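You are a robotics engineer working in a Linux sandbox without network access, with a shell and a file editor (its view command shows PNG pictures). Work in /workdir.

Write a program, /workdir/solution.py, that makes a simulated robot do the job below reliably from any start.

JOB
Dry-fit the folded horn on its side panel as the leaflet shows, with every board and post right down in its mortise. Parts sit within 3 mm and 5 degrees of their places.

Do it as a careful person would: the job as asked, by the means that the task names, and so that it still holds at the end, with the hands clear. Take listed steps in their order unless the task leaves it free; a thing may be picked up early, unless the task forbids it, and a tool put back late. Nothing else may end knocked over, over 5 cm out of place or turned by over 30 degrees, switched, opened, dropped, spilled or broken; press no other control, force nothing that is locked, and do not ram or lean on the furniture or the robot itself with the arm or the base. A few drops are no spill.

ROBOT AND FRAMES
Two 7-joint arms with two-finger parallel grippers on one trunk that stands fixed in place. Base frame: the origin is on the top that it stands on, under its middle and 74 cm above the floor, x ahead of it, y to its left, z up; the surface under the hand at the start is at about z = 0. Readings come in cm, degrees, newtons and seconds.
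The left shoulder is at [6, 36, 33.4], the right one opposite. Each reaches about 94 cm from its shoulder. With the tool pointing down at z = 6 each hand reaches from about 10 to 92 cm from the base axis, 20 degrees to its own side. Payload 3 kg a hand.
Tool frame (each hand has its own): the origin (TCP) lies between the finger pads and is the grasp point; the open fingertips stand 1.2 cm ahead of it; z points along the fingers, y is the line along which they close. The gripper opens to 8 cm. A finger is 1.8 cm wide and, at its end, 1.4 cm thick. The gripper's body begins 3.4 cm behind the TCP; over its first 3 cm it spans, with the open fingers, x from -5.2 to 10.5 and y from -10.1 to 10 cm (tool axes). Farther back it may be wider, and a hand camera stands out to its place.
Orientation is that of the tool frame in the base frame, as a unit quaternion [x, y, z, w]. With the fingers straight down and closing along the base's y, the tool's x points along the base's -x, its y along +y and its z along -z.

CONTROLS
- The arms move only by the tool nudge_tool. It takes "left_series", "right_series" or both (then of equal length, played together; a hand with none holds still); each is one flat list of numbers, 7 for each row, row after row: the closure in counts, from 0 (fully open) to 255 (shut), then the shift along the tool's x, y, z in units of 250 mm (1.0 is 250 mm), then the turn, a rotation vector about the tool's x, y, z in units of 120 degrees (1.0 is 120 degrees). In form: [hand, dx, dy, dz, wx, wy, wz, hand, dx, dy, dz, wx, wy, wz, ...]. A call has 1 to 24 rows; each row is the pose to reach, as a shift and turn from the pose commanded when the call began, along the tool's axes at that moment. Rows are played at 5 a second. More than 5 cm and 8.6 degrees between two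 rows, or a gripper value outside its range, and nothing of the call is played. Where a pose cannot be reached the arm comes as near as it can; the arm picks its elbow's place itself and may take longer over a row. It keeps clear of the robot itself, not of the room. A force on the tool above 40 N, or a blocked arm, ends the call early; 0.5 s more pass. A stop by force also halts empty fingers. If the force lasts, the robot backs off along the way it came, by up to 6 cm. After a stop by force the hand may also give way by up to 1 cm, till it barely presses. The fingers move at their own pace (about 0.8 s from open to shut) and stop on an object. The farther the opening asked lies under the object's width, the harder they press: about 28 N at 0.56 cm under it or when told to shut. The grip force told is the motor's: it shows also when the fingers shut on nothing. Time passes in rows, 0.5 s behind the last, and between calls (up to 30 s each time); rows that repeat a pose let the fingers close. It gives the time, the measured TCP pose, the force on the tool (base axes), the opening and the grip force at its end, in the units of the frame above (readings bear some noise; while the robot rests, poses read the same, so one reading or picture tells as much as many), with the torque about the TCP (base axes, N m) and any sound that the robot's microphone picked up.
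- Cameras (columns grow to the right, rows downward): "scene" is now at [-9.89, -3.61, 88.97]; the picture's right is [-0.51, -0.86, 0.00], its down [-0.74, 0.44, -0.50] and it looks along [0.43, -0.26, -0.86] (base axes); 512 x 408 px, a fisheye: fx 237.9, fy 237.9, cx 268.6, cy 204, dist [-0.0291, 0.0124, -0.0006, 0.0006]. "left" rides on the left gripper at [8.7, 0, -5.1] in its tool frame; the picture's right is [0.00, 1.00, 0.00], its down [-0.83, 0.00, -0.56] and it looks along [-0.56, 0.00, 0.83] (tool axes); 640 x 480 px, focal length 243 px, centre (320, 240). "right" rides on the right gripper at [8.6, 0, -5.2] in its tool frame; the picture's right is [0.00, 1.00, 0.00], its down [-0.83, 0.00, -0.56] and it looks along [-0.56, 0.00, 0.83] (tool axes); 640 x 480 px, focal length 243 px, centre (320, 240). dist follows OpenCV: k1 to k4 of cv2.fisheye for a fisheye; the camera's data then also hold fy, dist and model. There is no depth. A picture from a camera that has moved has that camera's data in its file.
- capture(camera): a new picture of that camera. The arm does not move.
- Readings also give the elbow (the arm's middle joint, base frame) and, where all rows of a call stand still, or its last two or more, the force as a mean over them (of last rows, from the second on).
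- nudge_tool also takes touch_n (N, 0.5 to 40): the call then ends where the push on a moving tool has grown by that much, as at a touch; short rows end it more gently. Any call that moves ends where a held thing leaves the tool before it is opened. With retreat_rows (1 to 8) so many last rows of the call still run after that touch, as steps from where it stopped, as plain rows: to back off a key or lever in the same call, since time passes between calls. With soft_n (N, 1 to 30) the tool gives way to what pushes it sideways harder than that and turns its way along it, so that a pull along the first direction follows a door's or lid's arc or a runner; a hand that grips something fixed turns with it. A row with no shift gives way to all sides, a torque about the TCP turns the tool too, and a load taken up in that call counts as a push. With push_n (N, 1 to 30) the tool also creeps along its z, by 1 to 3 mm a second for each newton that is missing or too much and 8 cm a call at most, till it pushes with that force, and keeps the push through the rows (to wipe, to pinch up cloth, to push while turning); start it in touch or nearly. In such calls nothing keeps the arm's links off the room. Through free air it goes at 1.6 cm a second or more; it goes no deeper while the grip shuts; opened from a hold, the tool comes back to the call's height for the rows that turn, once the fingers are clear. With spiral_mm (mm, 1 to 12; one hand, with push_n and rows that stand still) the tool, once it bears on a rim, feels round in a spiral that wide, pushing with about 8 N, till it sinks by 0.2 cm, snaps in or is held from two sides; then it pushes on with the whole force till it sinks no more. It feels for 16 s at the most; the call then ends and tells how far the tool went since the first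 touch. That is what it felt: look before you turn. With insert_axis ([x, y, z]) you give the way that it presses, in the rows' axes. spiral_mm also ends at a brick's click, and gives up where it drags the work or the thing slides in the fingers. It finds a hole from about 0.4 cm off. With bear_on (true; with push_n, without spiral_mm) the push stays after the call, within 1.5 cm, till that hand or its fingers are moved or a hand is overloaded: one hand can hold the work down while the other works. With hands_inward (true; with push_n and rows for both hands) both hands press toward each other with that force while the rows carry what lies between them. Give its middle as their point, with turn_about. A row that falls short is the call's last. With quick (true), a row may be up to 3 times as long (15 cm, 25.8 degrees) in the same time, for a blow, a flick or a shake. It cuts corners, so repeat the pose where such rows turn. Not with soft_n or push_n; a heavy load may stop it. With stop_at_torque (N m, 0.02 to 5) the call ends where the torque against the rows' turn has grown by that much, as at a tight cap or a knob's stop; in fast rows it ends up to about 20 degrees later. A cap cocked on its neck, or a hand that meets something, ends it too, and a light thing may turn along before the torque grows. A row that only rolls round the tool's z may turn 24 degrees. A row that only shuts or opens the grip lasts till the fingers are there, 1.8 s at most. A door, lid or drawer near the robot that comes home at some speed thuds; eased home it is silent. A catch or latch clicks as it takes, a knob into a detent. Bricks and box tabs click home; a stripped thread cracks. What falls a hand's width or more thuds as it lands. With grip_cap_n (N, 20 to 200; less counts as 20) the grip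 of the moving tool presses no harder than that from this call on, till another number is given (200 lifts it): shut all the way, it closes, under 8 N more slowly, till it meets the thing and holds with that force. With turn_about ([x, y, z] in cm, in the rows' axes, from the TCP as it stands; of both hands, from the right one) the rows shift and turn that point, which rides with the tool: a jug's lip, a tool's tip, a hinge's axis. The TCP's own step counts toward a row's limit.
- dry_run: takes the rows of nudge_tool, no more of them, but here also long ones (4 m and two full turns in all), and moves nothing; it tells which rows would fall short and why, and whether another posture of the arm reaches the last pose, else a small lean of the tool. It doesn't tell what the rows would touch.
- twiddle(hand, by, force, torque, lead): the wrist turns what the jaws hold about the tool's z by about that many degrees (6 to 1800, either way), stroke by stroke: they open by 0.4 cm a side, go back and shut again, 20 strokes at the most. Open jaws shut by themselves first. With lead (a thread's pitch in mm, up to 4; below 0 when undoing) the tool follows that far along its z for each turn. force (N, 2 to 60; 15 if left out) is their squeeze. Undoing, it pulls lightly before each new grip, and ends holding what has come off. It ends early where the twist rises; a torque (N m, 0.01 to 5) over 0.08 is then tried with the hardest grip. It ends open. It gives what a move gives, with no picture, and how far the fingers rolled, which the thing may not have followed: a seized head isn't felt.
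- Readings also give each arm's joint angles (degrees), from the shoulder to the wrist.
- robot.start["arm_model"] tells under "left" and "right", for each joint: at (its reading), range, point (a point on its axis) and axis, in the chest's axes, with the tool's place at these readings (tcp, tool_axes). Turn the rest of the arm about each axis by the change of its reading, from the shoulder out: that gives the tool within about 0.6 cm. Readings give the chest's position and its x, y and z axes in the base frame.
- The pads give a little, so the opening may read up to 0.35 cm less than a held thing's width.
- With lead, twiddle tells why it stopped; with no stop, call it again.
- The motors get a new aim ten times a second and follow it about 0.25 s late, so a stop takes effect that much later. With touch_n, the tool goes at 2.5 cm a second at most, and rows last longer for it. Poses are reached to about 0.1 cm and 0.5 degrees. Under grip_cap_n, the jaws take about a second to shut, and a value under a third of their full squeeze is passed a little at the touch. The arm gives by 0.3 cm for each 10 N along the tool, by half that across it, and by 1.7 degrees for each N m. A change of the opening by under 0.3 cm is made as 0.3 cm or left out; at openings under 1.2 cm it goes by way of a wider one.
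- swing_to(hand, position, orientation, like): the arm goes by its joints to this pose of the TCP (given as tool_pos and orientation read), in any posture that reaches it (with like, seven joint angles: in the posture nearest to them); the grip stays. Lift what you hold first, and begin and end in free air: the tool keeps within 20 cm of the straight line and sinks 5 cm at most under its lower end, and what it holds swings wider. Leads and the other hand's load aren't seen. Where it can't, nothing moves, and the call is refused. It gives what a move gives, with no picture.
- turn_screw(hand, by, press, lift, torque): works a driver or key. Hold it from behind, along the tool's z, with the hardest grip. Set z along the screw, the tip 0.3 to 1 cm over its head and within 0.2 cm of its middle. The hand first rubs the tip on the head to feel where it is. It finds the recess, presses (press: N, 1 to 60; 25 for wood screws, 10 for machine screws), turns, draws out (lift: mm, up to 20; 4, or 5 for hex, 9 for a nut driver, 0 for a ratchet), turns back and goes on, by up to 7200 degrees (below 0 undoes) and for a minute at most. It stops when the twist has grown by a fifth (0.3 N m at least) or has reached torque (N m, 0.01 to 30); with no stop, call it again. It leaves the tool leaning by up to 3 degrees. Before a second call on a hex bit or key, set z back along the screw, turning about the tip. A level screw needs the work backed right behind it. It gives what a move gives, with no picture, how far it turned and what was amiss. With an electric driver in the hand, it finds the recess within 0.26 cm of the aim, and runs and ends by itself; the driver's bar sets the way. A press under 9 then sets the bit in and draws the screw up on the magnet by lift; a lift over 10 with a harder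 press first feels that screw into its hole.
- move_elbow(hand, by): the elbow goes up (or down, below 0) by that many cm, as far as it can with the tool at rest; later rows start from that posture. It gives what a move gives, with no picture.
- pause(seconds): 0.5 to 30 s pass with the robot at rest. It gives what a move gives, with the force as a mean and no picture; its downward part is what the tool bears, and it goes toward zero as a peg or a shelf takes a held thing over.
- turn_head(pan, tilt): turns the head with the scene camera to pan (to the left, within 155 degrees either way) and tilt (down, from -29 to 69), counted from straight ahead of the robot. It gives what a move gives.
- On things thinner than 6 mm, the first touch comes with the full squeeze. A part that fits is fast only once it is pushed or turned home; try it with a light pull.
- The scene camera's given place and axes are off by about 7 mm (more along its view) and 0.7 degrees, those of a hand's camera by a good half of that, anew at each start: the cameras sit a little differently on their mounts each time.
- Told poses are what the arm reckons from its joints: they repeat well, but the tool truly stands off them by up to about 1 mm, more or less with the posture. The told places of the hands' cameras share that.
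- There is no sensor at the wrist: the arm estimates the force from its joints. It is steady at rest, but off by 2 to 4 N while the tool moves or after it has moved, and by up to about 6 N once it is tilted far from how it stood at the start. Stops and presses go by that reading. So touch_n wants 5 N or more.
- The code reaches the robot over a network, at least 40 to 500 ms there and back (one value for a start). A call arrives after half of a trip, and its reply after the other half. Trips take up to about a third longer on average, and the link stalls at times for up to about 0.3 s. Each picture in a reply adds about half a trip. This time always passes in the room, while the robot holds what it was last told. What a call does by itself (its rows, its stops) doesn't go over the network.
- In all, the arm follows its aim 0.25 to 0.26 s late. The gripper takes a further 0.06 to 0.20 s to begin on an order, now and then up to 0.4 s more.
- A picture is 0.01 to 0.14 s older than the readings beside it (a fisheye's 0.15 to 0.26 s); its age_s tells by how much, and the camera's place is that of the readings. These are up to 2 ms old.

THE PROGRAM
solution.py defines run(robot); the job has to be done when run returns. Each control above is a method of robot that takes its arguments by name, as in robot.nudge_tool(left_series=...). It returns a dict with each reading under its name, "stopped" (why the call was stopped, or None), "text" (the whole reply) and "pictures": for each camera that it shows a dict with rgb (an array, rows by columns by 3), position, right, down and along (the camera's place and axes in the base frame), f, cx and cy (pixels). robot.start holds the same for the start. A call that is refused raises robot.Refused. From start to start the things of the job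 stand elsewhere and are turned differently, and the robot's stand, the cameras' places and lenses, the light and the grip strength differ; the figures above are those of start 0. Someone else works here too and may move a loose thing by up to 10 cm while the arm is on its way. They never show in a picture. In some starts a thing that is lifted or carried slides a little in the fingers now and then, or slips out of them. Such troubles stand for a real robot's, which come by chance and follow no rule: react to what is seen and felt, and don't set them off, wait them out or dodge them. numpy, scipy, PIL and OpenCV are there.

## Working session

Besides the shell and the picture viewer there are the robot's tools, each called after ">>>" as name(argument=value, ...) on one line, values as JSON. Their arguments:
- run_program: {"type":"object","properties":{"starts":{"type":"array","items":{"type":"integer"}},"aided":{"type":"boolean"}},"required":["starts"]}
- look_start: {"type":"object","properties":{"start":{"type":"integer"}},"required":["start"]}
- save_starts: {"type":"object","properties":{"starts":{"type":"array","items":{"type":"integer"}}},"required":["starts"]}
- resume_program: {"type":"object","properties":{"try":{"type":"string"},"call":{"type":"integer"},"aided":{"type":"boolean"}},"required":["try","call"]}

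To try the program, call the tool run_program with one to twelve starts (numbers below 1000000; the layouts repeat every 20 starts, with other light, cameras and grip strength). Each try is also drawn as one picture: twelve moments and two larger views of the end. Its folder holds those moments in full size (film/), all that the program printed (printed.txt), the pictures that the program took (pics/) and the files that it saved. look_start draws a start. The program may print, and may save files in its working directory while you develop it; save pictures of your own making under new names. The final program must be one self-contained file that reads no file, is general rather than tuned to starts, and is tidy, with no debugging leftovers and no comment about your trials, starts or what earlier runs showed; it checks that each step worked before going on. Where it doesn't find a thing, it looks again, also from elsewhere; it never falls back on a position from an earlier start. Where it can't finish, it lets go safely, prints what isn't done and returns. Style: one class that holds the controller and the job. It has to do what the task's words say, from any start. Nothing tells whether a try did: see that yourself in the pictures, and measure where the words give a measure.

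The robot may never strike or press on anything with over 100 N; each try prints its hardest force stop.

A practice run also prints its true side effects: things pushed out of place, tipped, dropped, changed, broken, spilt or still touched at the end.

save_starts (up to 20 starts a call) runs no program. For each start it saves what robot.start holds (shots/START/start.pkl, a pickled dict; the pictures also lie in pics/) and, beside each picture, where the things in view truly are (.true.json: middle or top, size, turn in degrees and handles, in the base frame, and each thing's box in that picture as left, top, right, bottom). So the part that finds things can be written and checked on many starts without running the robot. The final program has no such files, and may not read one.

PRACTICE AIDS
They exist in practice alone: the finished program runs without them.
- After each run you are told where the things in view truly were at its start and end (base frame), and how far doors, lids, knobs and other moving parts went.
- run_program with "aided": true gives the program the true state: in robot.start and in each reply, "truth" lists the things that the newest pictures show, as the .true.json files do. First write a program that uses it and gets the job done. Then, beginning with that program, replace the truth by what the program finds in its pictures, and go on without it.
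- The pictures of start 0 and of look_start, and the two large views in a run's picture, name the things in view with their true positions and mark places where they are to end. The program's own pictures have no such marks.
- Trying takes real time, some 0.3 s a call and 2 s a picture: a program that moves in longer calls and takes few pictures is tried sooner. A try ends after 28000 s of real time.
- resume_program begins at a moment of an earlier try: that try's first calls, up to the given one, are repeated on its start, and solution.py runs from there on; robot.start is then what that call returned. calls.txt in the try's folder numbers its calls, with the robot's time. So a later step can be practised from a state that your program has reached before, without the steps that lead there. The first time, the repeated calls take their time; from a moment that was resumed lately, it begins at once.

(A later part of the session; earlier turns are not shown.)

>>> run_program(starts=[2,3,4,5,7,11,15,16], aided=true)

```text
start 2: the program ran to its end; ended at 184 s after 116 calls; force stops 0; side effects: none; picture: runs/008_start2/film.png
truly, at the start (base frame, cm): spine board middle [29.0, 16.4, 5.0], turned 0.0 degrees; long divider middle [29.0, 9.2, 5.0], turned 0.0 degrees; medium divider middle [29.0, -43.2, 5.0], turned 0.0 degrees; short divider middle [24.0, -39.6, 5.0], turned 0.0 degrees; deflector board middle [24.0, 5.6, 5.0], turned 0.0 degrees; baffle board middle [29.0, -46.8, 5.0], turned 0.0 degrees; end board middle [29.0, 12.8, 5.0], turned 0.0 degrees; end board middle [29.0, -50.4, 5.0], turned 0.0 degrees; beech brace post middle [36.0, 5.6, 5.0], turned 90.0 degrees; beech brace post middle [36.0, -39.6, 5.0], turned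 90.0 degrees; leaflet middle [54.3, -14.0, 13.3], turned -90.0 degrees; ceramic resistor middle [37.5, 31.0, 1.5], turned -90.0 degrees; ceramic resistor middle [31.8, 31.0, 1.5], turned -90.0 degrees; red capacitor middle [37.6, 39.0, 2.5], turned -90.0 degrees; yellow capacitor middle [31.9, 39.0, 2.2], turned -90.0 degrees; mortised side panel middle [29.0, -17.0, 0.8], turned -90.0 degrees
truly, at the end (base frame, cm): spine board middle [38.9, -17.0, 5.3], turned 90.0 degrees; long divider middle [27.9, -11.0, 5.3], turned 0.0 degrees; medium divider middle [31.3, -14.9, 5.3], turned 5.0 degrees; short divider middle [24.0, -39.6, 5.0], turned 0.0 degrees; deflector board middle [24.0, 5.6, 5.0], turned 0.0 degrees; baffle board middle [29.0, -46.8, 5.0], turned 0.0 degrees; end board middle [29.0, 12.8, 5.0], turned 0.0 degrees; end board middle [29.0, -50.4, 5.0], turned 0.0 degrees; beech brace post middle [36.0, 5.6, 5.0], turned 90.0 degrees; beech brace post middle [36.0, -39.6, 5.0], turned 90.0 degrees; mortised side panel middle [29.0, -17.0, 0.8], turned -90.0 degrees; leaflet middle [54.3, -14.0, 13.3], turned -90.0 degrees
0.823
[125s #28]    truth [0.01 0.05 0.09] 0 
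[131s #29] after [ 0.049 -0.011  0.073 -0.114  0.     0.   ] 0.984
[140s #30] inspect medium divider right (0, 0, np.float64(0.0), 20) [-0.042  0.027  0.04   0.07   0.     0.   ] 0.936
[144s #30] grip 0.88 [-0.008  0.054  0.009  0.09   0.169  0.084]
[144s #31] hold [0.056 0.08  0.088 0.023 0.463] 0.92
[144s #31]    truth [0.02 0.04 0.06] 0 
[144s #31] held [-0.006  0.08   0.088  0.023  0.463  0.   ] [ 0.018 -0.039  0.011  0.048 -0.169  0.113]
[150s #31] over 0.88
[150s #32] hold [ 0.06  -0.004  0.05   0.064  0.896] 0.866
[150s #32]    truth [ 0.01 -0.05  0.03] 0 
[155s #33] hold [ 0.039 -0.016 -0.158 -0.123  2.543] 0.905
[155s #33]    truth [ 0.02 -0.06 -0.02] 0 
[157s #33] lag [ 0.007 -0.037  0.839  0.172 -0.219 -0.143] [ 0.043  0.024  0.749 -0.299 -0.221 -0.109]
[159s #33] insert 0.0 [ 0.021  0.066 -0.011 -0.3   -0.109 -0.104] [1.4, 0.9, 1.5] [-0.12, -0.02, 0.09]
[160s #33] press [ 0.026  0.06  -0.022 -0.281  0.009 -0.212] [-0.6, 0.6, 7.8]
[160s #34] hold [ 0.038 -0.019 -0.171 -0.164  2.646] 0.896
[160s #34]    truth [-0.01 -0.07  0.07] 0 
[166s #35] after [ 0.092  0.043  0.086 -0.033  0.     0.   ] 0.988
[180s #35] STOP left None ['t: 180.1', 'left hand out of reach, approached as far as the arm can: row 9 (row 9: the arm would meet the other arm; short by 2.0 cm and 3.0 degrees)', "left joints allow a turn about the tool's z of: [130.0, 0.0]"]
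[180s #36] inspect short divider left (180, 0, np.float64(0.0), 0) [ 0.005 -0.025 -0.023 -0.061  0.     0.   ] 0.758
[183s #36] STOP left None ['t: 182.9', 'left hand out of reach, approached as far as the arm can: row 2 (row 2: the arm would meet the other arm; short by 2.9 cm and 1.0 degrees)', "left joints allow a turn about the tool's z of: [130.0, -150.0]"]
[184s #36] STOP left None ['t: 183.7', 'left hand out of reach, approached as far as the arm can: row 1 (row 1: the arm would meet the other arm; short by 0.7 cm and 0.0 degrees)', "left joints allow a turn about the tool's z of: [130.0, -40.0]"]
Traceback (most recent call last):
  File "solution.py", line 818, in run
    job.run()
    ~~~~~~~^^
  File "solution.py", line 733, in run
    self.place(part, plan, self.pick(part, plan), side if plan is plans[-1] else (0.0, 0.0))
                           ~~~~~~~~~^^^^^^^^^^^^
  File "solution.py", line 678, in pick
    raise Unfinished(f"the fingers met something beside the {part.name}")
<run_path>.Unfinished: the fingers met something beside the short divider

start 3: the program ran to its end; ended at 387 s after 269 calls; force stops 0; side effects: none; picture: runs/008_start3/film.png
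truly, at the start (base frame, cm): spine board middle [39.0, 26.4, 5.0], turned 0.0 degrees; long divider middle [39.0, 19.2, 5.0], turned 0.0 degrees; medium divider middle [39.0, -33.2, 5.0], turned 0.0 degrees; short divider middle [34.0, -29.6, 5.0], turned 0.0 degrees; deflector board middle [34.0, 15.6, 5.0], turned 0.0 degrees; baffle board middle [39.0, -36.8, 5.0], turned 0.0 degrees; end board middle [39.0, 22.8, 5.0], turned 0.0 degrees; end board middle [39.0, -40.4, 5.0], turned 0.0 degrees; beech brace post middle [46.0, 15.6, 5.0], turned 90.0 degrees; beech brace post middle [46.0, -29.6, 5.0], turned 90.0 degrees; leaflet middle [63.8, -5.1, 13.3], turned -93.0 degrees; ceramic resistor middle [47.5, 41.0, 1.5], turned -90.0 degrees; red capacitor middle [47.6, 49.0, 2.5], turned -90.0 degrees; ceramic resistor middle [41.8, 41.0, 1.5], turned -90.0 degrees; mortised side panel middle [39.0, -7.0, 0.8], turned -90.0 degrees; yellow capacitor middle [41.9, 49.0, 2.2], turned -90.0 degrees
truly, at the end (base frame, cm): spine board middle [48.8, -7.0, 5.3], turned -90.0 degrees; long divider middle [37.9, -1.0, 5.3], turned 0.0 degrees; medium divider middle [41.3, -4.9, 5.3], turned 5.0 degrees; short divider middle [35.5, -10.6, 5.3], turned 5.0 degrees; deflector board middle [45.1, -17.1, 5.3], turned -135.0 degrees; baffle board middle [29.2, -2.7, 5.3], turned -90.0 degrees; end board middle [39.0, 6.9, 5.3], turned 0.0 degrees; end board middle [39.0, -36.3, 1.7], turned 0.0 degrees; beech brace post middle [33.5, -16.0, 5.3], turned 60.0 degrees; beech brace post middle [42.5, 2.9, 5.3], turned 150.0 degrees; crossover board middle [39.0, 72.0, 2.7], turned -90.0 degrees; red capacitor middle [47.6, 49.0, 2.5], turned -90.0 degrees; leaflet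 middle [63.9, 72.0, 13.3], turned -90.0 degrees; ceramic resistor middle [47.5, 41.0, 1.5], turned -90.0 degrees
 [ 0.027 -0.016  0.156 -0.072  0.     0.   ] 0.819
[328s #67] inspect end board right (0, 0, np.float64(0.0), 0) [-0.047  0.032  0.043 -0.004  0.     0.   ] 0.786
[333s #67] grip 0.87 [-0.034  0.016  0.015  0.     0.115  0.202]
[333s #68] hold [ 0.05   0.051 -0.003  0.115  1.219] 0.893
[333s #68]    truth [-0.01 -0.05  0.21] 0 
[333s #68] held [-0.112  0.051 -0.002  0.115  1.219  0.   ] [-0.019 -0.016  0.015  0.202 -0.115 -0.   ]
[337s #68] over 0.87
[337s #69] hold [ 0.089 -0.006 -0.023 -0.083  1.225] 0.847
[337s #69]    truth [-0.01 -0.06  0.12] 0 
[342s #70] hold [ 0.084 -0.007 -0.003 -0.087  1.338] 0.839
[342s #70]    truth [ 0.03 -0.01  0.19] 0 
[344s #70] lag [ 0.04  -0.027  0.754 -0.091 -0.229 -0.115] [ 0.05   0.053  0.724 -0.091 -0.229 -0.115]
[346s #70] insert 0.0 [-0.02   0.069 -0.015 -0.092  0.     0.   ] [1.8, -0.1, 1.7] [-0.06, 0.23, 0.12]
[348s #70] press [-0.01   0.063 -0.015 -0.091  0.    -0.115] [-0.3, -1.0, 4.9]
[348s #71] hold [ 0.087 -0.003 -0.009 -0.043  1.306] 0.823
[348s #71]    truth [-0.02 -0.02  0.21] 0 
[353s #72] after [ 0.052  0.028  0.051 -0.215  0.     0.   ] 0.94
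[357s #73] inspect end board right (0, 0, np.float64(0.0), 0) [-0.009  0.001  0.061  0.103  0.     0.   ] 0.938
[362s #73] grip 0.87 [ 0.028 -0.023  0.035 -0.     0.115  0.195]
[362s #74] hold [0.034 0.042 0.008 0.057 1.269] 0.82
[362s #74]    truth [0.04 0.02 0.23] 0 
[362s #74] held [-0.135  0.042  0.01   0.057  1.269  0.   ] [ 0.043  0.024  0.036  0.195 -0.115 -0.   ]
[365s #74] STOP right stopped in row 4 (right hand): the held thing left the tool; the commanded pose is now the measured one ['t: 364.6', "right joints allow a turn about the tool's z of: [170.0, -240.0]", 'stopped in row 4 (right hand): the held thing left the tool; the commanded pose is now the measured one']
[367s #74] over 0.0
[367s #75] hold [-0.183 -0.059  0.297 -0.361  3.035] 0.284
[367s #75]    truth [  0.04 -14.73 -14.57] 90 SLIP
[372s #76] hold [-0.187 -0.118 -0.096 -0.87   0.287] 0.29
[372s #76]    truth [ -0.01 -15.44  -4.39] 90 SLIP
[374s #76] lag [-0.032 -0.01   0.784  0.08   0.115  0.   ] [-0.042 -0.01   0.784  0.08   0.115  0.   ]
[376s #76] insert 0.0 [-0.012 -0.02  -0.066  0.08   0.115  0.   ] [0.8, 1.0, 0.2] [-0.18, -0.03, 0.05]
[378s #76] press [-0.022 -0.04  -0.296  0.08   0.115  0.   ] [0.3, 0.3, -0.5]
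[378s #77] hold [-0.129 -0.161  0.315 -1.512  3.467] 0.277
[378s #77]    truth [ -0.01 -15.41  -3.11] 90 SLIP
[383s #78] after [ 0.286 -0.006  0.099  0.045  0.     0.   ] 0.379

start 4: the program ran to its end; ended at 551 s after 316 calls; force stops 0; side effects: none; picture: runs/008_start4/film.png
truly, at the start (base frame, cm): spine board middle [39.0, 6.4, 5.0], turned 0.0 degrees; long divider middle [39.0, -0.8, 5.0], turned 0.0 degrees; medium divider middle [39.0, -53.2, 5.0], turned 0.0 degrees; short divider middle [34.0, -49.6, 5.0], turned 0.0 degrees; deflector board middle [34.0, -4.4, 5.0], turned 0.0 degrees; baffle board middle [39.0, -56.8, 5.0], turned 0.0 degrees; end board middle [39.0, 2.8, 5.0], turned 0.0 degrees; end board middle [39.0, -60.4, 5.0], turned 0.0 degrees; beech brace post middle [46.0, -4.4, 5.0], turned 90.0 degrees; beech brace post middle [46.0, -49.6, 5.0], turned 90.0 degrees; leaflet middle [63.0, -30.1, 13.3], turned -89.0 degrees; ceramic resistor middle [47.5, 21.0, 1.5], turned -90.0 degrees; mortised side panel middle [39.0, -27.0, 0.8], turned -90.0 degrees; ceramic resistor middle [41.8, 21.0, 1.5], turned -90.0 degrees; red capacitor middle [47.6, 29.0, 2.5], turned -90.0 degrees; yellow capacitor middle [41.9, 29.0, 2.2], turned -90.0 degrees
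truly, at the end (base frame, cm): spine board middle [48.9, -27.0, 5.3], turned 90.0 degrees; long divider middle [37.9, -21.1, 5.3], turned 0.0 degrees; medium divider middle [41.2, -24.9, 5.3], turned 5.0 degrees; short divider middle [35.5, -30.6, 5.3], turned 5.0 degrees; deflector board middle [45.2, -37.1, 5.3], turned 45.0 degrees; baffle board middle [29.1, -22.7, 5.3], turned -90.0 degrees; end board middle [39.0, -13.2, 5.3], turned 0.0 degrees; end board middle [39.0, -40.9, 5.3], turned 0.0 degrees; beech brace post middle [33.5, -36.0, 5.3], turned 89.0 degrees; beech brace post middle [42.5, -17.1, 5.3], turned 151.0 degrees; crossover board middle [39.0, 52.0, 2.7], turned -90.0 degrees; large copper coil middle [47.0, 74.0, 1.3], turned 90.0 degrees; leaflet middle [63.8, 52.0, 13.3], turned -90.0 degrees
 [ 0.001  0.003  0.808 -0.535  0.114  0.   ]
[459s #75] insert 0.0 [ 0.002 -0.069  0.098 -0.373  0.032 -0.243] [2.9, -3.5, 2.3] [0.43, -0.17, -0.13]
[461s #75] press [-0.008 -0.057  0.098 -0.373  0.033 -0.081] [2.0, -1.0, 7.1]
[461s #76] hold [-0.021  0.028  0.007  0.265 -0.136] 0.667
[461s #76]    truth [-0.03  0.06  0.04] 0 
[468s #77] after [-0.016 -0.066  0.112 -0.023  0.     0.   ] 0.701
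[472s #78] inspect end board left (0, 0, np.float64(0.0), 0) [ 0.095  0.006  0.117 -0.029  0.     0.   ] 0.885
[479s #78] grip 0.88 [ 0.321 -0.001 -0.058  0.229  0.115  0.446]
[479s #79] hold [-0.001  0.07   0.222 -0.083  0.57 ] 0.522
[479s #79]    truth [ 0.34 -0.03  0.08] 0 SLIP
[479s #79] held [-0.077  0.07   0.222 -0.083  0.57  -0.   ] [ 0.337  0.035 -0.057  0.446 -0.116  0.229]
[484s #79] over 0.88
[484s #80] hold [ 0.025 -0.028  0.059  0.228  0.204] 0.804
[484s #80]    truth [ 0.03 -0.13 -0.02] 0 
[490s #81] hold [-0.027  0.001  0.187 -0.018  0.989] 0.672
[490s #81]    truth [ 0.02 -0.03  0.03] 0 
[493s #81] lag [-0.352 -0.076  0.825 -0.215  0.228 -0.23 ] [-0.042 -0.017  0.775 -0.215  0.228 -0.23 ]
[495s #81] insert 0.0 [ 0.029  0.003  0.037 -0.214 -0.001 -0.229] [2.2, -2.1, 1.6] [0.26, 0.02, -0.17]
[497s #81] press [ 0.029  0.018  0.037 -0.214 -0.001 -0.115] [3.0, -1.6, 4.8]
[497s #82] hold [-0.026 -0.003  0.183 -0.063  0.968] 0.625
[497s #82]    truth [ 0.04 -0.11  0.1 ] 0 
[503s #83] after [ 0.024 -0.027  0.048 -0.114  0.     0.   ] 0.754
[514s #84] inspect end board right (0, 0, np.float64(0.0), 0) [ 0.04  -0.004  0.059  0.168  0.     0.   ] 0.933
[522s #84] grip 0.88 [ 0.191 -0.07  -0.     0.115  0.     0.117]
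[522s #85] hold [0.125 0.099 0.063 0.037 0.563] 0.854
[522s #85]    truth [0.2  0.04 0.08] 0 
[522s #85] held [0.051 0.099 0.064 0.037 0.563 0.   ] [ 0.191  0.085 -0.     0.117 -0.     0.115]
[527s #85] over 0.88
[527s #86] hold [-0.062 -0.001  0.071  0.106  0.347] 0.82
[527s #86]    truth [ 0.03 -0.08  0.04] 0 
[533s #87] hold [ 0.001 -0.004  0.065  0.09   0.459] 0.82
[533s #87]    truth [ 0.05 -0.06  0.1 ] 0 
[536s #87] lag [-0.108 -0.065  0.75   0.087 -0.    -0.229] [ 0.003  0.005  0.74  -0.027 -0.    -0.229]
[539s #87] insert 0.0 [ 0.087 -0.025 -0.03  -0.028  0.114 -0.229] [-0.8, -3.3, 5.2] [0.14, 0.25, -0.15]
[540s #87] press [ 0.093 -0.015 -0.03  -0.027 -0.    -0.229] [0.2, -1.6, 7.9]
[540s #88] hold [ 0.023 -0.008  0.18   0.045 -0.524] 0.662
[540s #88]    truth [-0.06 -0.1   0.11] 0 
[547s #89] after [0.047 0.016 0.041 0.168 0.    0.   ] 0.964

start 5: the program ran to its end; ended at 475 s after 310 calls; force stops 0; side effects: none; picture: runs/008_start5/film.png
truly, at the start (base frame, cm): spine board middle [34.0, 21.4, 5.0], turned 0.0 degrees; long divider middle [34.0, 14.2, 5.0], turned 0.0 degrees; medium divider middle [34.0, -38.2, 5.0], turned 0.0 degrees; short divider middle [29.0, -34.6, 5.0], turned 0.0 degrees; deflector board middle [29.0, 10.6, 5.0], turned 0.0 degrees; baffle board middle [34.0, -41.8, 5.0], turned 0.0 degrees; end board middle [34.0, 17.8, 5.0], turned 0.0 degrees; end board middle [34.0, -45.4, 5.0], turned 0.0 degrees; beech brace post middle [41.0, 10.6, 5.0], turned 90.0 degrees; beech brace post middle [41.0, -34.6, 5.0], turned 90.0 degrees; leaflet middle [59.2, -5.2, 13.3], turned -90.0 degrees; mortised side panel middle [34.0, -12.0, 0.8], turned -90.0 degrees; ceramic resistor middle [42.5,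 36.0, 1.5], turned -90.0 degrees; red capacitor middle [42.6, 44.0, 2.5], turned -90.0 degrees; ceramic resistor middle [36.8, 36.0, 1.5], turned -90.0 degrees; yellow capacitor middle [36.9, 44.0, 2.2], turned -90.0 degrees
truly, at the end (base frame, cm): spine board middle [43.9, -12.0, 5.3], turned -90.0 degrees; long divider middle [32.9, -6.1, 5.3], turned 0.0 degrees; medium divider middle [36.3, -9.9, 5.3], turned 5.0 degrees; short divider middle [30.5, -15.6, 5.3], turned -175.0 degrees; deflector board middle [40.1, -22.1, 5.3], turned -135.0 degrees; baffle board middle [24.2, -7.7, 5.3], turned -90.0 degrees; end board middle [34.0, 1.9, 5.3], turned 0.0 degrees; end board middle [34.0, -25.9, 5.3], turned 0.0 degrees; beech brace post middle [28.5, -21.0, 5.3], turned 61.0 degrees; beech brace post middle [37.5, -2.1, 5.3], turned 150.0 degrees; leaflet middle [58.9, 67.0, 13.3], turned -90.0 degrees; crossover board middle [34.0, 67.0, 2.7], turned -90.0 degrees; yellow capacitor middle [36.9, 44.0, 2.2], turned -90.0 degrees; red capacitor middle [42.6, 44.0, 2.5], turned -90.0 degrees
  truth [ 0.06 -0.    0.27] 0 SLIP
[402s #74] held [-0.067  0.034  0.287 -0.4    0.666  0.   ] [ 0.079  0.054  0.306 -0.197 -0.112  0.345]
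[406s #74] over 0.88
[406s #75] hold [ 0.012  0.003  0.246 -0.312 -0.522] 0.891
[406s #75]    truth [-0.05 -0.05  0.26] 0 SLIP
[411s #76] hold [-0.034  0.003  0.264 -0.137  0.856] 0.917
[411s #76]    truth [ 0.03 -0.04  0.22] 0 
[414s #76] lag [-0.091 -0.07   0.614 -0.074 -0.001 -0.345] [ 0.049 -0.039  0.534 -0.074 -0.001 -0.345]
[416s #76] insert 0.0 [-0.04  -0.015  0.035 -0.188 -0.458 -0.226] [-7.9, -0.4, 10.7] [0.21, -0.25, 0.06]
[417s #76] press [-0.08  -0.01  -0.065 -0.188 -0.457 -0.111] [-8.8, -0.1, 14.1]
[417s #77] hold [-0.04  -0.006  0.298 -0.169 -0.454] 0.899
[417s #77]    truth [ 0.07 -0.08  0.23] 2 SLIP
[424s #78] after [-0.111  0.017 -0.012 -0.061  0.     0.   ] 0.945
[432s #79] inspect end board right (0, 0, np.float64(0.0), 10) [-0.171  0.025  0.022  0.026  0.     0.   ] 0.946
[438s #79] grip 0.88 [ 0.027 -0.009  0.005 -0.143 -0.245  0.039]
[438s #80] hold [0.098 0.026 0.016 0.143 1.007] 0.82
[438s #80]    truth [ 0.06 -0.02  0.22] 0 
[438s #80] held [-0.036  0.026  0.017  0.143  1.007 -0.   ] [-0.005 -0.009  0.001  0.063  0.245 -0.133]
[442s #80] over 0.88
[442s #81] hold [ 0.069 -0.007  0.012  0.094  0.828] 0.88
[442s #81]    truth [ 0.03 -0.07  0.14] 0 
[448s #82] hold [ 0.083 -0.001  0.107  0.179  0.203] 0.802
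[448s #82]    truth [ 0.07 -0.03  0.21] 0 
[450s #82] lag [-0.014 -0.021  0.779  0.106 -0.     0.133] [0.036 0.044 0.739 0.115 0.    0.019]
[452s #82] insert 0.0 [-0.052  0.02   0.21   0.105 -0.466  0.131] [-4.8, -0.9, 8.3] [0.12, -0.23, -0.05]
[452s #83] hold [ 0.078 -0.005  0.079  0.07  -0.204] 0.802
[452s #83]    truth [ 0.05 -0.05  0.21] 1 SLIP
[456s #83] lag [-0.004 -0.021  0.809  0.106 -0.     0.133] [ 0.016  0.029  0.759  0.106 -0.     0.133]
[458s #83] insert 0.15 [ 0.288  0.044  0.33   0.229 -0.466  0.026] [-2.5, -1.9, 8.7] [0.08, -0.01, -0.19]
[458s #84] hold [ 0.079 -0.002  0.115  0.131 -1.254] 0.786
[458s #84]    truth [0.11 0.01 0.19] 2 SLIP
[462s #84] lag [ 0.016  0.001  0.819  0.22  -0.     0.143] [ 0.006  0.005  0.759 -0.351  0.     0.094]
[465s #84] insert -0.15 [-0.144  0.025  0.179 -0.351  0.229  0.094] [-0.3, -0.2, 5.4] [-0.1, 0.42, 0.17]
[466s #84] press [-0.079  0.034 -0.011 -0.351  0.115  0.094] [2.0, 0.3, 4.1]
[466s #85] hold [0.067 0.    0.103 0.186 0.027] 0.814
[466s #85]    truth [ 0.03 -0.07  0.23] 0 
[471s #86] after [-0.1    0.006  0.046 -0.14   0.     0.   ] 0.924

start 7: the program ran to its end; ended at 627 s after 383 calls; force stops 3, the hardest at 42 N; side effects: none; picture: runs/008_start7/film.png
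truly, at the start (base frame, cm): spine board middle [34.0, 6.4, 5.0], turned 0.0 degrees; long divider middle [34.0, -0.8, 5.0], turned 0.0 degrees; medium divider middle [34.0, -53.2, 5.0], turned 0.0 degrees; short divider middle [29.0, -49.6, 5.0], turned 0.0 degrees; deflector board middle [29.0, -4.4, 5.0], turned 0.0 degrees; baffle board middle [34.0, -56.8, 5.0], turned 0.0 degrees; end board middle [34.0, 2.8, 5.0], turned 0.0 degrees; end board middle [34.0, -60.4, 5.0], turned 0.0 degrees; beech brace post middle [41.0, -4.4, 5.0], turned 90.0 degrees; beech brace post middle [41.0, -49.6, 5.0], turned 90.0 degrees; leaflet middle [59.1, -27.7, 13.3], turned -92.0 degrees; mortised side panel middle [34.0, -27.0, 0.8], turned -90.0 degrees; ceramic resistor middle [42.5, 21.0, 1.5], turned -90.0 degrees; ceramic resistor middle [36.8, 21.0, 1.5], turned -90.0 degrees; red capacitor middle [42.6, 29.0, 2.5], turned -90.0 degrees; yellow capacitor middle [36.9, 29.0, 2.2], turned -90.0 degrees
truly, at the end (base frame, cm): spine board middle [43.8, -27.0, 5.3], turned -90.0 degrees; long divider middle [32.9, -21.0, 5.3], turned 0.0 degrees; medium divider middle [36.3, -24.9, 5.3], turned 5.0 degrees; short divider middle [30.5, -30.6, 5.3], turned 5.0 degrees; deflector board middle [40.1, -37.1, 5.3], turned 45.0 degrees; baffle board middle [24.2, -23.3, 5.6], turned -90.0 degrees; end board middle [34.0, -13.1, 5.3], turned 0.0 degrees; end board middle [33.9, -40.8, 5.3], turned 0.0 degrees; beech brace post middle [28.5, -36.0, 5.3], turned 90.0 degrees; beech brace post middle [37.5, -17.1, 5.3], turned 150.0 degrees; leaflet middle [58.8, 52.0, 13.3], turned -90.0 degrees; crossover board middle [34.0, 52.0, 2.7], turned -90.0 degrees; large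 copper coil middle [42.0, 74.0, 1.3], turned 90.0 degrees; small copper coil middle [42.0, 82.5, 1.0], turned 90.0 degrees
is now the measured one ['t: 583.1', "right joints allow a turn about the tool's z of: [130.0, -210.0]", 'stops so far: 2, the hardest at 42 N', 'stopped in row 3 (right hand): the force on the tool passed its limit at 40 N (the readings are from after the stop); the commanded pose is now the measured one']
[583s #97] insert 0.0 [ 0.219 -0.001  1.863  0.001 -0.46  -0.674] [0.4, 0.3, -0.7] [0.0, 0.0, 0.08]
[583s #98] hold [-0.241  0.013 -1.251  0.313  0.328] 0.684
[583s #98]    truth [-0.14 -0.16 -1.32] 3 SLIP
[588s #98] lag [ 0.179 -0.076  1.562 -0.032 -0.23  -0.332] [ 0.214 -0.061  1.562 -0.021 -0.345 -0.446]
[590s #98] STOP right stopped in row 7 (right hand): the force on the tool passed its limit at 40 N (the readings are from after the stop); the commanded pose is now the measured one ['t: 589.8', "right joints allow a turn about the tool's z of: [130.0, -210.0]", 'stops so far: 3, the hardest at 42 N', 'stopped in row 7 (right hand): the force on the tool passed its limit at 40 N (the readings are from after the stop); the commanded pose is now the measured one']
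[590s #98] insert 0.15 [ 0.436 -0.096  1.103 -0.009 -0.583 -0.558] [0.6, 2.2, 0.2] [0.04, 0.09, -0.12]
[590s #99] hold [-0.089  0.01  -0.549 -0.081  0.688] 0.779
[590s #99]    truth [-0.24 -0.07 -0.56] 1 SLIP
[594s #99] lag [ 0.208 -0.001  1.002 -0.062 -0.     0.01 ] [ 0.174  0.01   1.022  0.052 -0.343  0.021]
[596s #99] insert -0.15 [ 0.134 -0.016  0.482 -0.052 -0.343 -0.103] [5.6, 1.1, 13.1] [-0.09, -0.14, 0.1]
[596s #100] hold [-0.076  0.002 -0.478 -0.023  1.106] 0.832
[596s #100]    truth [-0.25 -0.02 -0.54] 0 SLIP
[601s #100] lag [ 0.014 -0.014  0.802  0.062 -0.115 -0.094] [ 0.014 -0.014  0.802  0.062 -0.115 -0.094]
[604s #100] insert 0.3 [ 0.338 -0.009  0.792  0.052 -0.     0.02 ] [-9.6, 1.3, 26.1] [-0.04, 0.07, 0.07]
[604s #101] hold [-0.037  0.005 -0.408  0.056 -1.39 ] 0.784
[604s #101]    truth [-0.08 -0.01 -0.45] 2 SLIP
[609s #101] lag [ 0.114 -0.022  0.902 -0.062 -0.343  0.011] [ 0.104 -0.032  0.862 -0.062 -0.343  0.011]
[611s #101] insert -0.3 [ 0.064 -0.026  0.452 -0.052 -0.115 -0.104] [6.5, 1.7, 11.0] [-0.03, 0.14, 0.09]
[611s #102] hold [-0.057  0.004 -0.448 -0.002  0.719] 0.832
[611s #102]    truth [-0.2  -0.01 -0.41] 0 SLIP
[616s #102] press [ 0.039 -0.033  0.432 -0.156 -0.002 -0.229] [5.2, 0.7, 18.2]
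[616s #103] hold [-0.045  0.005 -0.388  0.027  0.429] 0.818
[616s #103]    truth [-0.18 -0.01 -0.49] 0 SLIP
[623s #104] after [-0.025 -0.023  0.05  -0.005  0.     0.   ] 0.906

start 11: the program ran to its end; ended at 704 s after 446 calls; force stops 0; side effects: none; picture: runs/008_start11/film.png
truly, at the start (base frame, cm): spine board middle [29.0, 26.4, 5.0], turned 0.0 degrees; long divider middle [29.0, 19.2, 5.0], turned 0.0 degrees; medium divider middle [29.0, -33.2, 5.0], turned 0.0 degrees; short divider middle [24.0, -29.6, 5.0], turned 0.0 degrees; deflector board middle [24.0, 15.6, 5.0], turned 0.0 degrees; baffle board middle [29.0, -36.8, 5.0], turned 0.0 degrees; end board middle [29.0, 22.8, 5.0], turned 0.0 degrees; end board middle [29.0, -40.4, 5.0], turned 0.0 degrees; beech brace post middle [36.0, 15.6, 5.0], turned 90.0 degrees; beech brace post middle [36.0, -29.6, 5.0], turned 90.0 degrees; leaflet middle [54.4, -15.7, 13.3], turned -89.0 degrees; ceramic resistor middle [37.5, 41.0, 1.5], turned -90.0 degrees; ceramic resistor middle [31.8, 41.0, 1.5], turned -90.0 degrees; red capacitor middle [37.6, 49.0, 2.5], turned -90.0 degrees; yellow capacitor middle [31.8, 49.0, 2.2], turned -90.0 degrees; mortised side panel middle [29.0, -7.0, 0.8], turned -90.0 degrees
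truly, at the end (base frame, cm): spine board middle [34.5, -8.4, 2.0], turned 91.0 degrees; long divider middle [27.1, 1.4, 3.3], turned 0.0 degrees; medium divider middle [31.2, -1.4, 3.0], turned -174.0 degrees; short divider middle [25.7, -10.6, 5.8], turned -176.0 degrees; deflector board middle [40.7, -22.7, 2.8], turned 40.0 degrees; baffle board middle [14.7, -2.6, 1.3], turned -90.0 degrees; end board middle [29.0, 12.9, 2.1], turned 8.0 degrees; end board middle [29.5, -20.9, 6.7], turned 180.0 degrees; beech brace post middle [23.5, -16.0, 5.3], turned 89.0 degrees; leaflet middle [53.8, 72.0, 13.3], turned -90.0 degrees; red capacitor middle [37.6, 49.0, 2.5], turned -90.0 degrees; yellow capacitor middle [31.8, 49.0, 2.2], turned -90.0 degrees; crossover board middle [29.0, 72.0, 2.7], turned -90.0 degrees; ceramic resistor middle [31.8, 41.0, 1.5], turned -90.0 degrees
48s #106] over 0.88
[648s #107] hold [-0.007  0.005 -0.086 -0.037  0.761] 0.807
[648s #107]    truth [ 0.14  0.1  -0.12] 0 
[654s #107] STOP left stopped in row 7 (left hand): the force on the tool changed by as much as was asked; the commanded pose now lies on the row's line, as far along as the tool got ['t: 653.8', "left joints allow a turn about the tool's z of: [310.0, -80.0]", "stopped in row 7 (left hand): the force on the tool changed by as much as was asked; the commanded pose now lies on the row's line, as far along as the tool got"]
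[654s #108] hold [ 0.014 -0.005 -0.02  -0.033  6.429] 0.794
[654s #108]    truth [-0.24  0.04 -0.02] 7 SLIP
[657s #108] lag [ 0.004  0.354  1.564 -0.316  0.233  0.572] [-0.021  0.189  1.575  0.028  0.118  1.146]
[659s #108] insert 0.0 [-0.126  0.199  1.085  0.256  0.001  1.146] [-2.6, -0.7, 21.4] [-0.37, 0.01, 0.02]
[659s #109] hold [ 0.096 -0.017  0.456  0.031  6.838] 0.837
[659s #109]    truth [-0.13  0.13  0.41] 8 SLIP
[664s #109] lag [-0.005 -0.022  0.924  0.14  -0.     0.   ] [ 0.005 -0.002  0.914  0.14  -0.     0.   ]
[666s #109] insert 0.15 [ 0.124  0.128  0.904 -0.089 -0.     0.   ] [-2.3, 5.5, 20.4] [0.04, 0.01, 0.04]
[666s #110] hold [ 0.096  0.008  0.463 -0.117  7.502] 0.814
[666s #110]    truth [-0.28  0.    0.39] 8 SLIP
[670s #110] lag [-0.03   0.007  0.934  0.026  0.114  0.   ] [-0.04   0.017  0.934  0.026  0.114  0.   ]
[672s #110] insert -0.15 [-0.206  0.142  0.904 -0.089  0.     0.115] [-2.4, 4.1, 17.7] [0.01, -0.1, -0.06]
[672s #111] hold [ 0.096  0.008  0.47  -0.142  7.487] 0.853
[672s #111]    truth [-0.25 -0.    0.49] 8 SLIP
[677s #111] lag [ 0.02   0.018  0.914  0.026 -0.115  0.001] [-0.005 -0.001  0.894  0.14  -0.229  0.23 ]
[679s #111] insert 0.3 [ 0.245  0.113  0.854 -0.089  0.     0.115] [-2.8, 5.1, 19.5] [0.05, 0.07, 0.01]
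[679s #112] hold [ 0.096  0.007  0.485 -0.122  7.456] 0.837
[679s #112]    truth [-0.2   0.03  0.44] 8 SLIP
[684s #112] lag [-0.006  0.027  0.894  0.026  0.229 -0.   ] [-0.016  0.027  0.884  0.026  0.229 -0.   ]
[686s #112] insert -0.3 [-0.341  0.137  0.874 -0.089  0.114  0.   ] [-5.6, 5.1, 18.0] [0.0, -0.22, 0.0]
[686s #113] hold [ 0.096  0.012  0.514 -0.133  7.592] 0.806
[686s #113]    truth [-0.23 -0.01  0.52] 8 SLIP
[691s #113] press [-0.391  0.136  0.754  0.026  0.114  0.   ] [-4.1, 4.1, 20.1]
[691s #114] hold [ 0.121  0.016  0.616 -0.123  7.54 ] 0.846
[691s #114]    truth [-0.18 -0.01  0.64] 8 SLIP
[698s #115] after [-0.132  0.164  0.053 -0.393  0.     0.   ] 0.728

start 15: the program ran to its end; ended at 652 s after 363 calls; force stops 0; side effects: none; picture: runs/008_start15/film.png
truly, at the start (base frame, cm): spine board middle [29.0, 11.4, 5.0], turned 0.0 degrees; long divider middle [29.0, 4.2, 5.0], turned 0.0 degrees; medium divider middle [29.0, -48.2, 5.0], turned 0.0 degrees; short divider middle [24.0, -44.6, 5.0], turned 0.0 degrees; deflector board middle [24.0, 0.6, 5.0], turned 0.0 degrees; baffle board middle [29.0, -51.8, 5.0], turned 0.0 degrees; end board middle [29.0, 7.8, 5.0], turned 0.0 degrees; end board middle [29.0, -55.4, 5.0], turned 0.0 degrees; beech brace post middle [36.0, 0.6, 5.0], turned 90.0 degrees; beech brace post middle [36.0, -44.6, 5.0], turned 90.0 degrees; leaflet middle [53.7, -24.9, 13.3], turned -89.0 degrees; ceramic resistor middle [37.5, 26.0, 1.5], turned -90.0 degrees; ceramic resistor middle [31.8, 26.0, 1.5], turned -90.0 degrees; red capacitor middle [37.6, 34.0, 2.5], turned -90.0 degrees; mortised side panel middle [29.0, -22.0, 0.8], turned -90.0 degrees; yellow capacitor middle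 [31.8, 34.0, 2.2], turned -90.0 degrees
truly, at the end (base frame, cm): spine board middle [38.9, -21.9, 5.3], turned -90.0 degrees; long divider middle [27.9, -16.0, 5.3], turned 0.0 degrees; medium divider middle [31.3, -19.9, 5.3], turned 5.0 degrees; short divider middle [25.5, -25.5, 5.3], turned 5.0 degrees; deflector board middle [35.1, -32.1, 5.3], turned -135.0 degrees; baffle board middle [19.1, -18.2, 5.6], turned -90.0 degrees; end board middle [28.9, -36.5, 5.9], turned 180.0 degrees; end board middle [29.0, -8.1, 5.3], turned 0.0 degrees; beech brace post middle [23.5, -31.0, 5.3], turned 27.0 degrees; beech brace post middle [32.5, -12.1, 5.3], turned 150.0 degrees; leaflet middle [53.8, 57.0, 13.3], turned -90.0 degrees; crossover board middle [29.0, 57.0, 2.7], turned -90.0 degrees; large copper coil middle [37.0, 79.0, 1.3], turned 90.0 degrees
4] STOP left None ['t: 630.9', 'left hand out of reach, approached as far as the arm can: row 2 (row 2: the arm would meet the other arm; short by 0.6 cm and 0.0 degrees)', "left joints allow a turn about the tool's z of: [90.0, 0.0]"]
[632s #94] STOP left None ['t: 632.0', 'left hand out of reach, approached as far as the arm can: row 1 (row 1: the arm would meet the other arm; short by 3.9 cm and 0.0 degrees)', "left joints allow a turn about the tool's z of: [90.0, 0.0]"]
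[632s #94] lag [ 0.267  0.67   8.412 -0.143  0.114 -0.003] [ 0.267  0.67   8.412 -0.143  0.114 -0.003]
[634s #94] STOP left None ['t: 633.5', 'left hand out of reach, approached as far as the arm can: row 3 (row 3: the arm would meet the other arm; short by 0.4 cm and 0.0 degrees)', "left joints allow a turn about the tool's z of: [90.0, 0.0]"]
[634s #94] insert -0.3 [-0.033  0.67   8.412 -0.143  0.114 -0.003] [1.0, -1.0, 0.2] [0.06, -0.06, 0.33]
[634s #95] hold [ 0.043  0.005  0.048 -0.089  0.675] 0.872
[634s #95]    truth [ 0.06 -0.08 -0.  ] 0 
[635s #95] STOP left None ['t: 635.4', 'left hand out of reach, approached as far as the arm can: row 2 (row 2: the arm would meet the other arm; short by 0.6 cm and 0.0 degrees)', "left joints allow a turn about the tool's z of: [90.0, 0.0]"]
[637s #95] STOP left None ['t: 636.9', 'left hand out of reach, approached as far as the arm can: row 3 (row 3: the arm would meet the other arm; short by 0.4 cm and 0.0 degrees)', "left joints allow a turn about the tool's z of: [90.0, 0.0]"]
[637s #95] press [-0.033  0.67   8.412 -0.143  0.114 -0.003] [1.0, -1.1, 0.1]
[637s #96] hold [ 0.042  0.004  0.042 -0.095  0.741] 0.866
[637s #96]    truth [ 0.06 -0.08 -0.  ] 0 
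[638s #96] STOP left None ['t: 638.5', 'left hand out of reach, approached as far as the arm can: row 1 (row 1: the arm would meet the other arm; short by 2.8 cm and 0.0 degrees)', "left joints allow a turn about the tool's z of: [90.0, 0.0]"]
[641s #96] STOP left None ['t: 641.3', 'left hand out of reach, approached as far as the arm can: row 1 (row 1: the arm would meet the other arm; short by 0.9 cm and 0.0 degrees)', "left joints allow a turn about the tool's z of: [90.0, 0.0]"]
[642s #96] STOP left None ['t: 642.3', 'left hand out of reach, approached as far as the arm can: row 1 (row 1: the arm would meet the other arm; short by 0.7 cm and 6.0 degrees)', "left joints allow a turn about the tool's z of: [90.0, 0.0]"]
[642s #97] after [-0.208 -0.257  0.079 -0.271  0.     0.   ] 0.388

start 16: the program ran to its end; ended at 439 s after 303 calls; force stops 0; side effects: none; picture: runs/008_start16/film.png
truly, at the start (base frame, cm): spine board middle [39.0, 16.4, 5.0], turned 0.0 degrees; long divider middle [39.0, 9.2, 5.0], turned 0.0 degrees; medium divider middle [39.0, -43.2, 5.0], turned 0.0 degrees; short divider middle [34.0, -39.6, 5.0], turned 0.0 degrees; deflector board middle [34.0, 5.6, 5.0], turned 0.0 degrees; baffle board middle [39.0, -46.8, 5.0], turned 0.0 degrees; end board middle [39.0, 12.8, 5.0], turned 0.0 degrees; end board middle [39.0, -50.4, 5.0], turned 0.0 degrees; beech brace post middle [46.0, 5.6, 5.0], turned 90.0 degrees; beech brace post middle [46.0, -39.6, 5.0], turned 90.0 degrees; leaflet middle [64.3, -21.1, 13.3], turned -90.0 degrees; mortised side panel middle [39.0, -17.0, 0.8], turned -90.0 degrees; ceramic resistor middle [47.5, 31.0, 1.5], turned -90.0 degrees; ceramic resistor middle [41.8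, 31.0, 1.5], turned -90.0 degrees; red capacitor middle [47.6, 39.0, 2.5], turned -90.0 degrees; yellow capacitor middle [41.9, 39.0, 2.2], turned -90.0 degrees
truly, at the end (base frame, cm): spine board middle [48.8, -17.0, 5.3], turned -90.0 degrees; long divider middle [37.8, -11.1, 5.3], turned 0.0 degrees; medium divider middle [41.3, -14.9, 5.3], turned 5.0 degrees; short divider middle [35.4, -20.6, 5.3], turned 5.0 degrees; deflector board middle [45.1, -27.1, 5.3], turned 45.0 degrees; baffle board middle [29.1, -12.7, 5.3], turned -90.0 degrees; end board middle [39.0, -3.2, 5.3], turned 0.0 degrees; end board middle [38.9, -30.9, 5.3], turned 0.0 degrees; beech brace post middle [33.5, -26.0, 5.3], turned 60.0 degrees; beech brace post middle [42.5, -7.1, 5.3], turned 120.0 degrees; crossover board middle [39.0, 62.0, 2.7], turned -90.0 degrees; leaflet middle [63.9, 62.0, 13.3], turned -90.0 degrees; yellow capacitor middle [41.9, 39.0, 2.2], turned -90.0 degrees
[-0.005 -0.006  0.827  0.063  0.148 -0.081]
[363s #72] insert 0.0 [-0.033 -0.016  0.168  0.063 -0.014 -0.08 ] [-0.3, 1.1, 3.1] [0.27, 0.0, -0.12]
[364s #72] press [-0.065 -0.026  0.167  0.063  0.148 -0.081] [-0.6, 2.1, 5.1]
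[364s #73] hold [ 0.031  0.002 -0.094 -0.084 -0.533] 0.757
[364s #73]    truth [-0.    0.12 -0.19] 0 
[370s #74] after [-0.019  0.032  0.062  0.129  0.     0.   ] 0.843
[374s #75] inspect end board left (0, 0, np.float64(0.0), 0) [-0.067  0.014  0.059  0.183  0.     0.   ] 0.844
[380s #75] grip 0.87 [ 0.028 -0.014 -0.046  0.115 -0.115  0.266]
[380s #76] hold [-0.076  0.063 -0.01  -0.231  0.709] 0.931
[380s #76]    truth [-0.08  0.02 -0.07] 0 
[380s #76] held [-0.17   0.063 -0.009 -0.231  0.709  0.   ] [ 0.013  0.03  -0.046  0.266  0.114  0.115]
[384s #76] over 0.87
[384s #77] hold [-0.1    0.002 -0.051 -0.087  0.711] 0.87
[384s #77]    truth [-0.1  -0.12 -0.11] 0 
[389s #78] hold [-0.094 -0.005  0.005 -0.149  0.355] 0.901
[389s #78]    truth [-0.09 -0.07 -0.16] 0 
[391s #78] lag [-0.01   0.028  0.856  0.259 -0.115 -0.114] [ 0.006  0.028  0.806 -0.314 -0.23  -0.112]
[393s #78] insert 0.0 [ 0.001  0.028  0.066 -0.199 -0.115 -0.113] [-0.3, 2.6, 1.3] [-0.13, 0.27, -0.03]
[395s #78] press [ 0.001  0.028  0.066 -0.199 -0.114  0.116] [-0.9, 4.2, 5.1]
[395s #79] hold [-0.094 -0.009  0.014 -0.072  0.342] 0.877
[395s #79]    truth [-0.08 -0.06 -0.09] 0 
[400s #80] after [-0.051 -0.01   0.083 -0.069  0.     0.   ] 0.922
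[409s #81] inspect end board right (0, 0, np.float64(0.0), 0) [0.136 0.028 0.066 0.013 0.    0.   ] 0.848
[415s #81] grip 0.87 [ 0.031  0.003 -0.036 -0.115  0.     0.078]
[415s #82] hold [ 0.013 -0.009 -0.001 -0.007  0.952] 0.89
[415s #82]    truth [0.08 0.   0.12] 0 
[415s #82] held [-0.113 -0.009 -0.    -0.007  0.952  0.   ] [ 0.031 -0.018 -0.036  0.078 -0.    -0.115]
[420s #82] over 0.87
[420s #83] hold [-0.06   0.007 -0.056 -0.091  1.16 ] 0.832
[420s #83]    truth [ 0.04 -0.03  0.11] 0 
[425s #84] hold [ 0.001 -0.009  0.078 -0.235  0.232] 0.741
[425s #84]    truth [0.02 0.05 0.11] 0 
[427s #84] lag [ 0.006  0.026  0.836  0.042 -0.115 -0.114] [ 0.006  0.026  0.846  0.042 -0.115 -0.114]
[429s #84] insert 0.0 [ 0.031  0.016  0.046  0.157 -0.    -0.115] [0.5, -1.4, 3.3] [0.23, 0.35, 0.31]
[430s #84] press [ 0.031  0.031  0.046  0.157 -0.    -0.   ] [0.8, -4.3, 5.6]
[430s #85] hold [ 0.027 -0.026  0.235 -0.419 -1.074] 0.632
[430s #85]    truth [-0.   -0.04  0.11] 0 
[436s #86] after [ 0.024 -0.007  0.098 -0.06   0.     0.   ] 0.857
```

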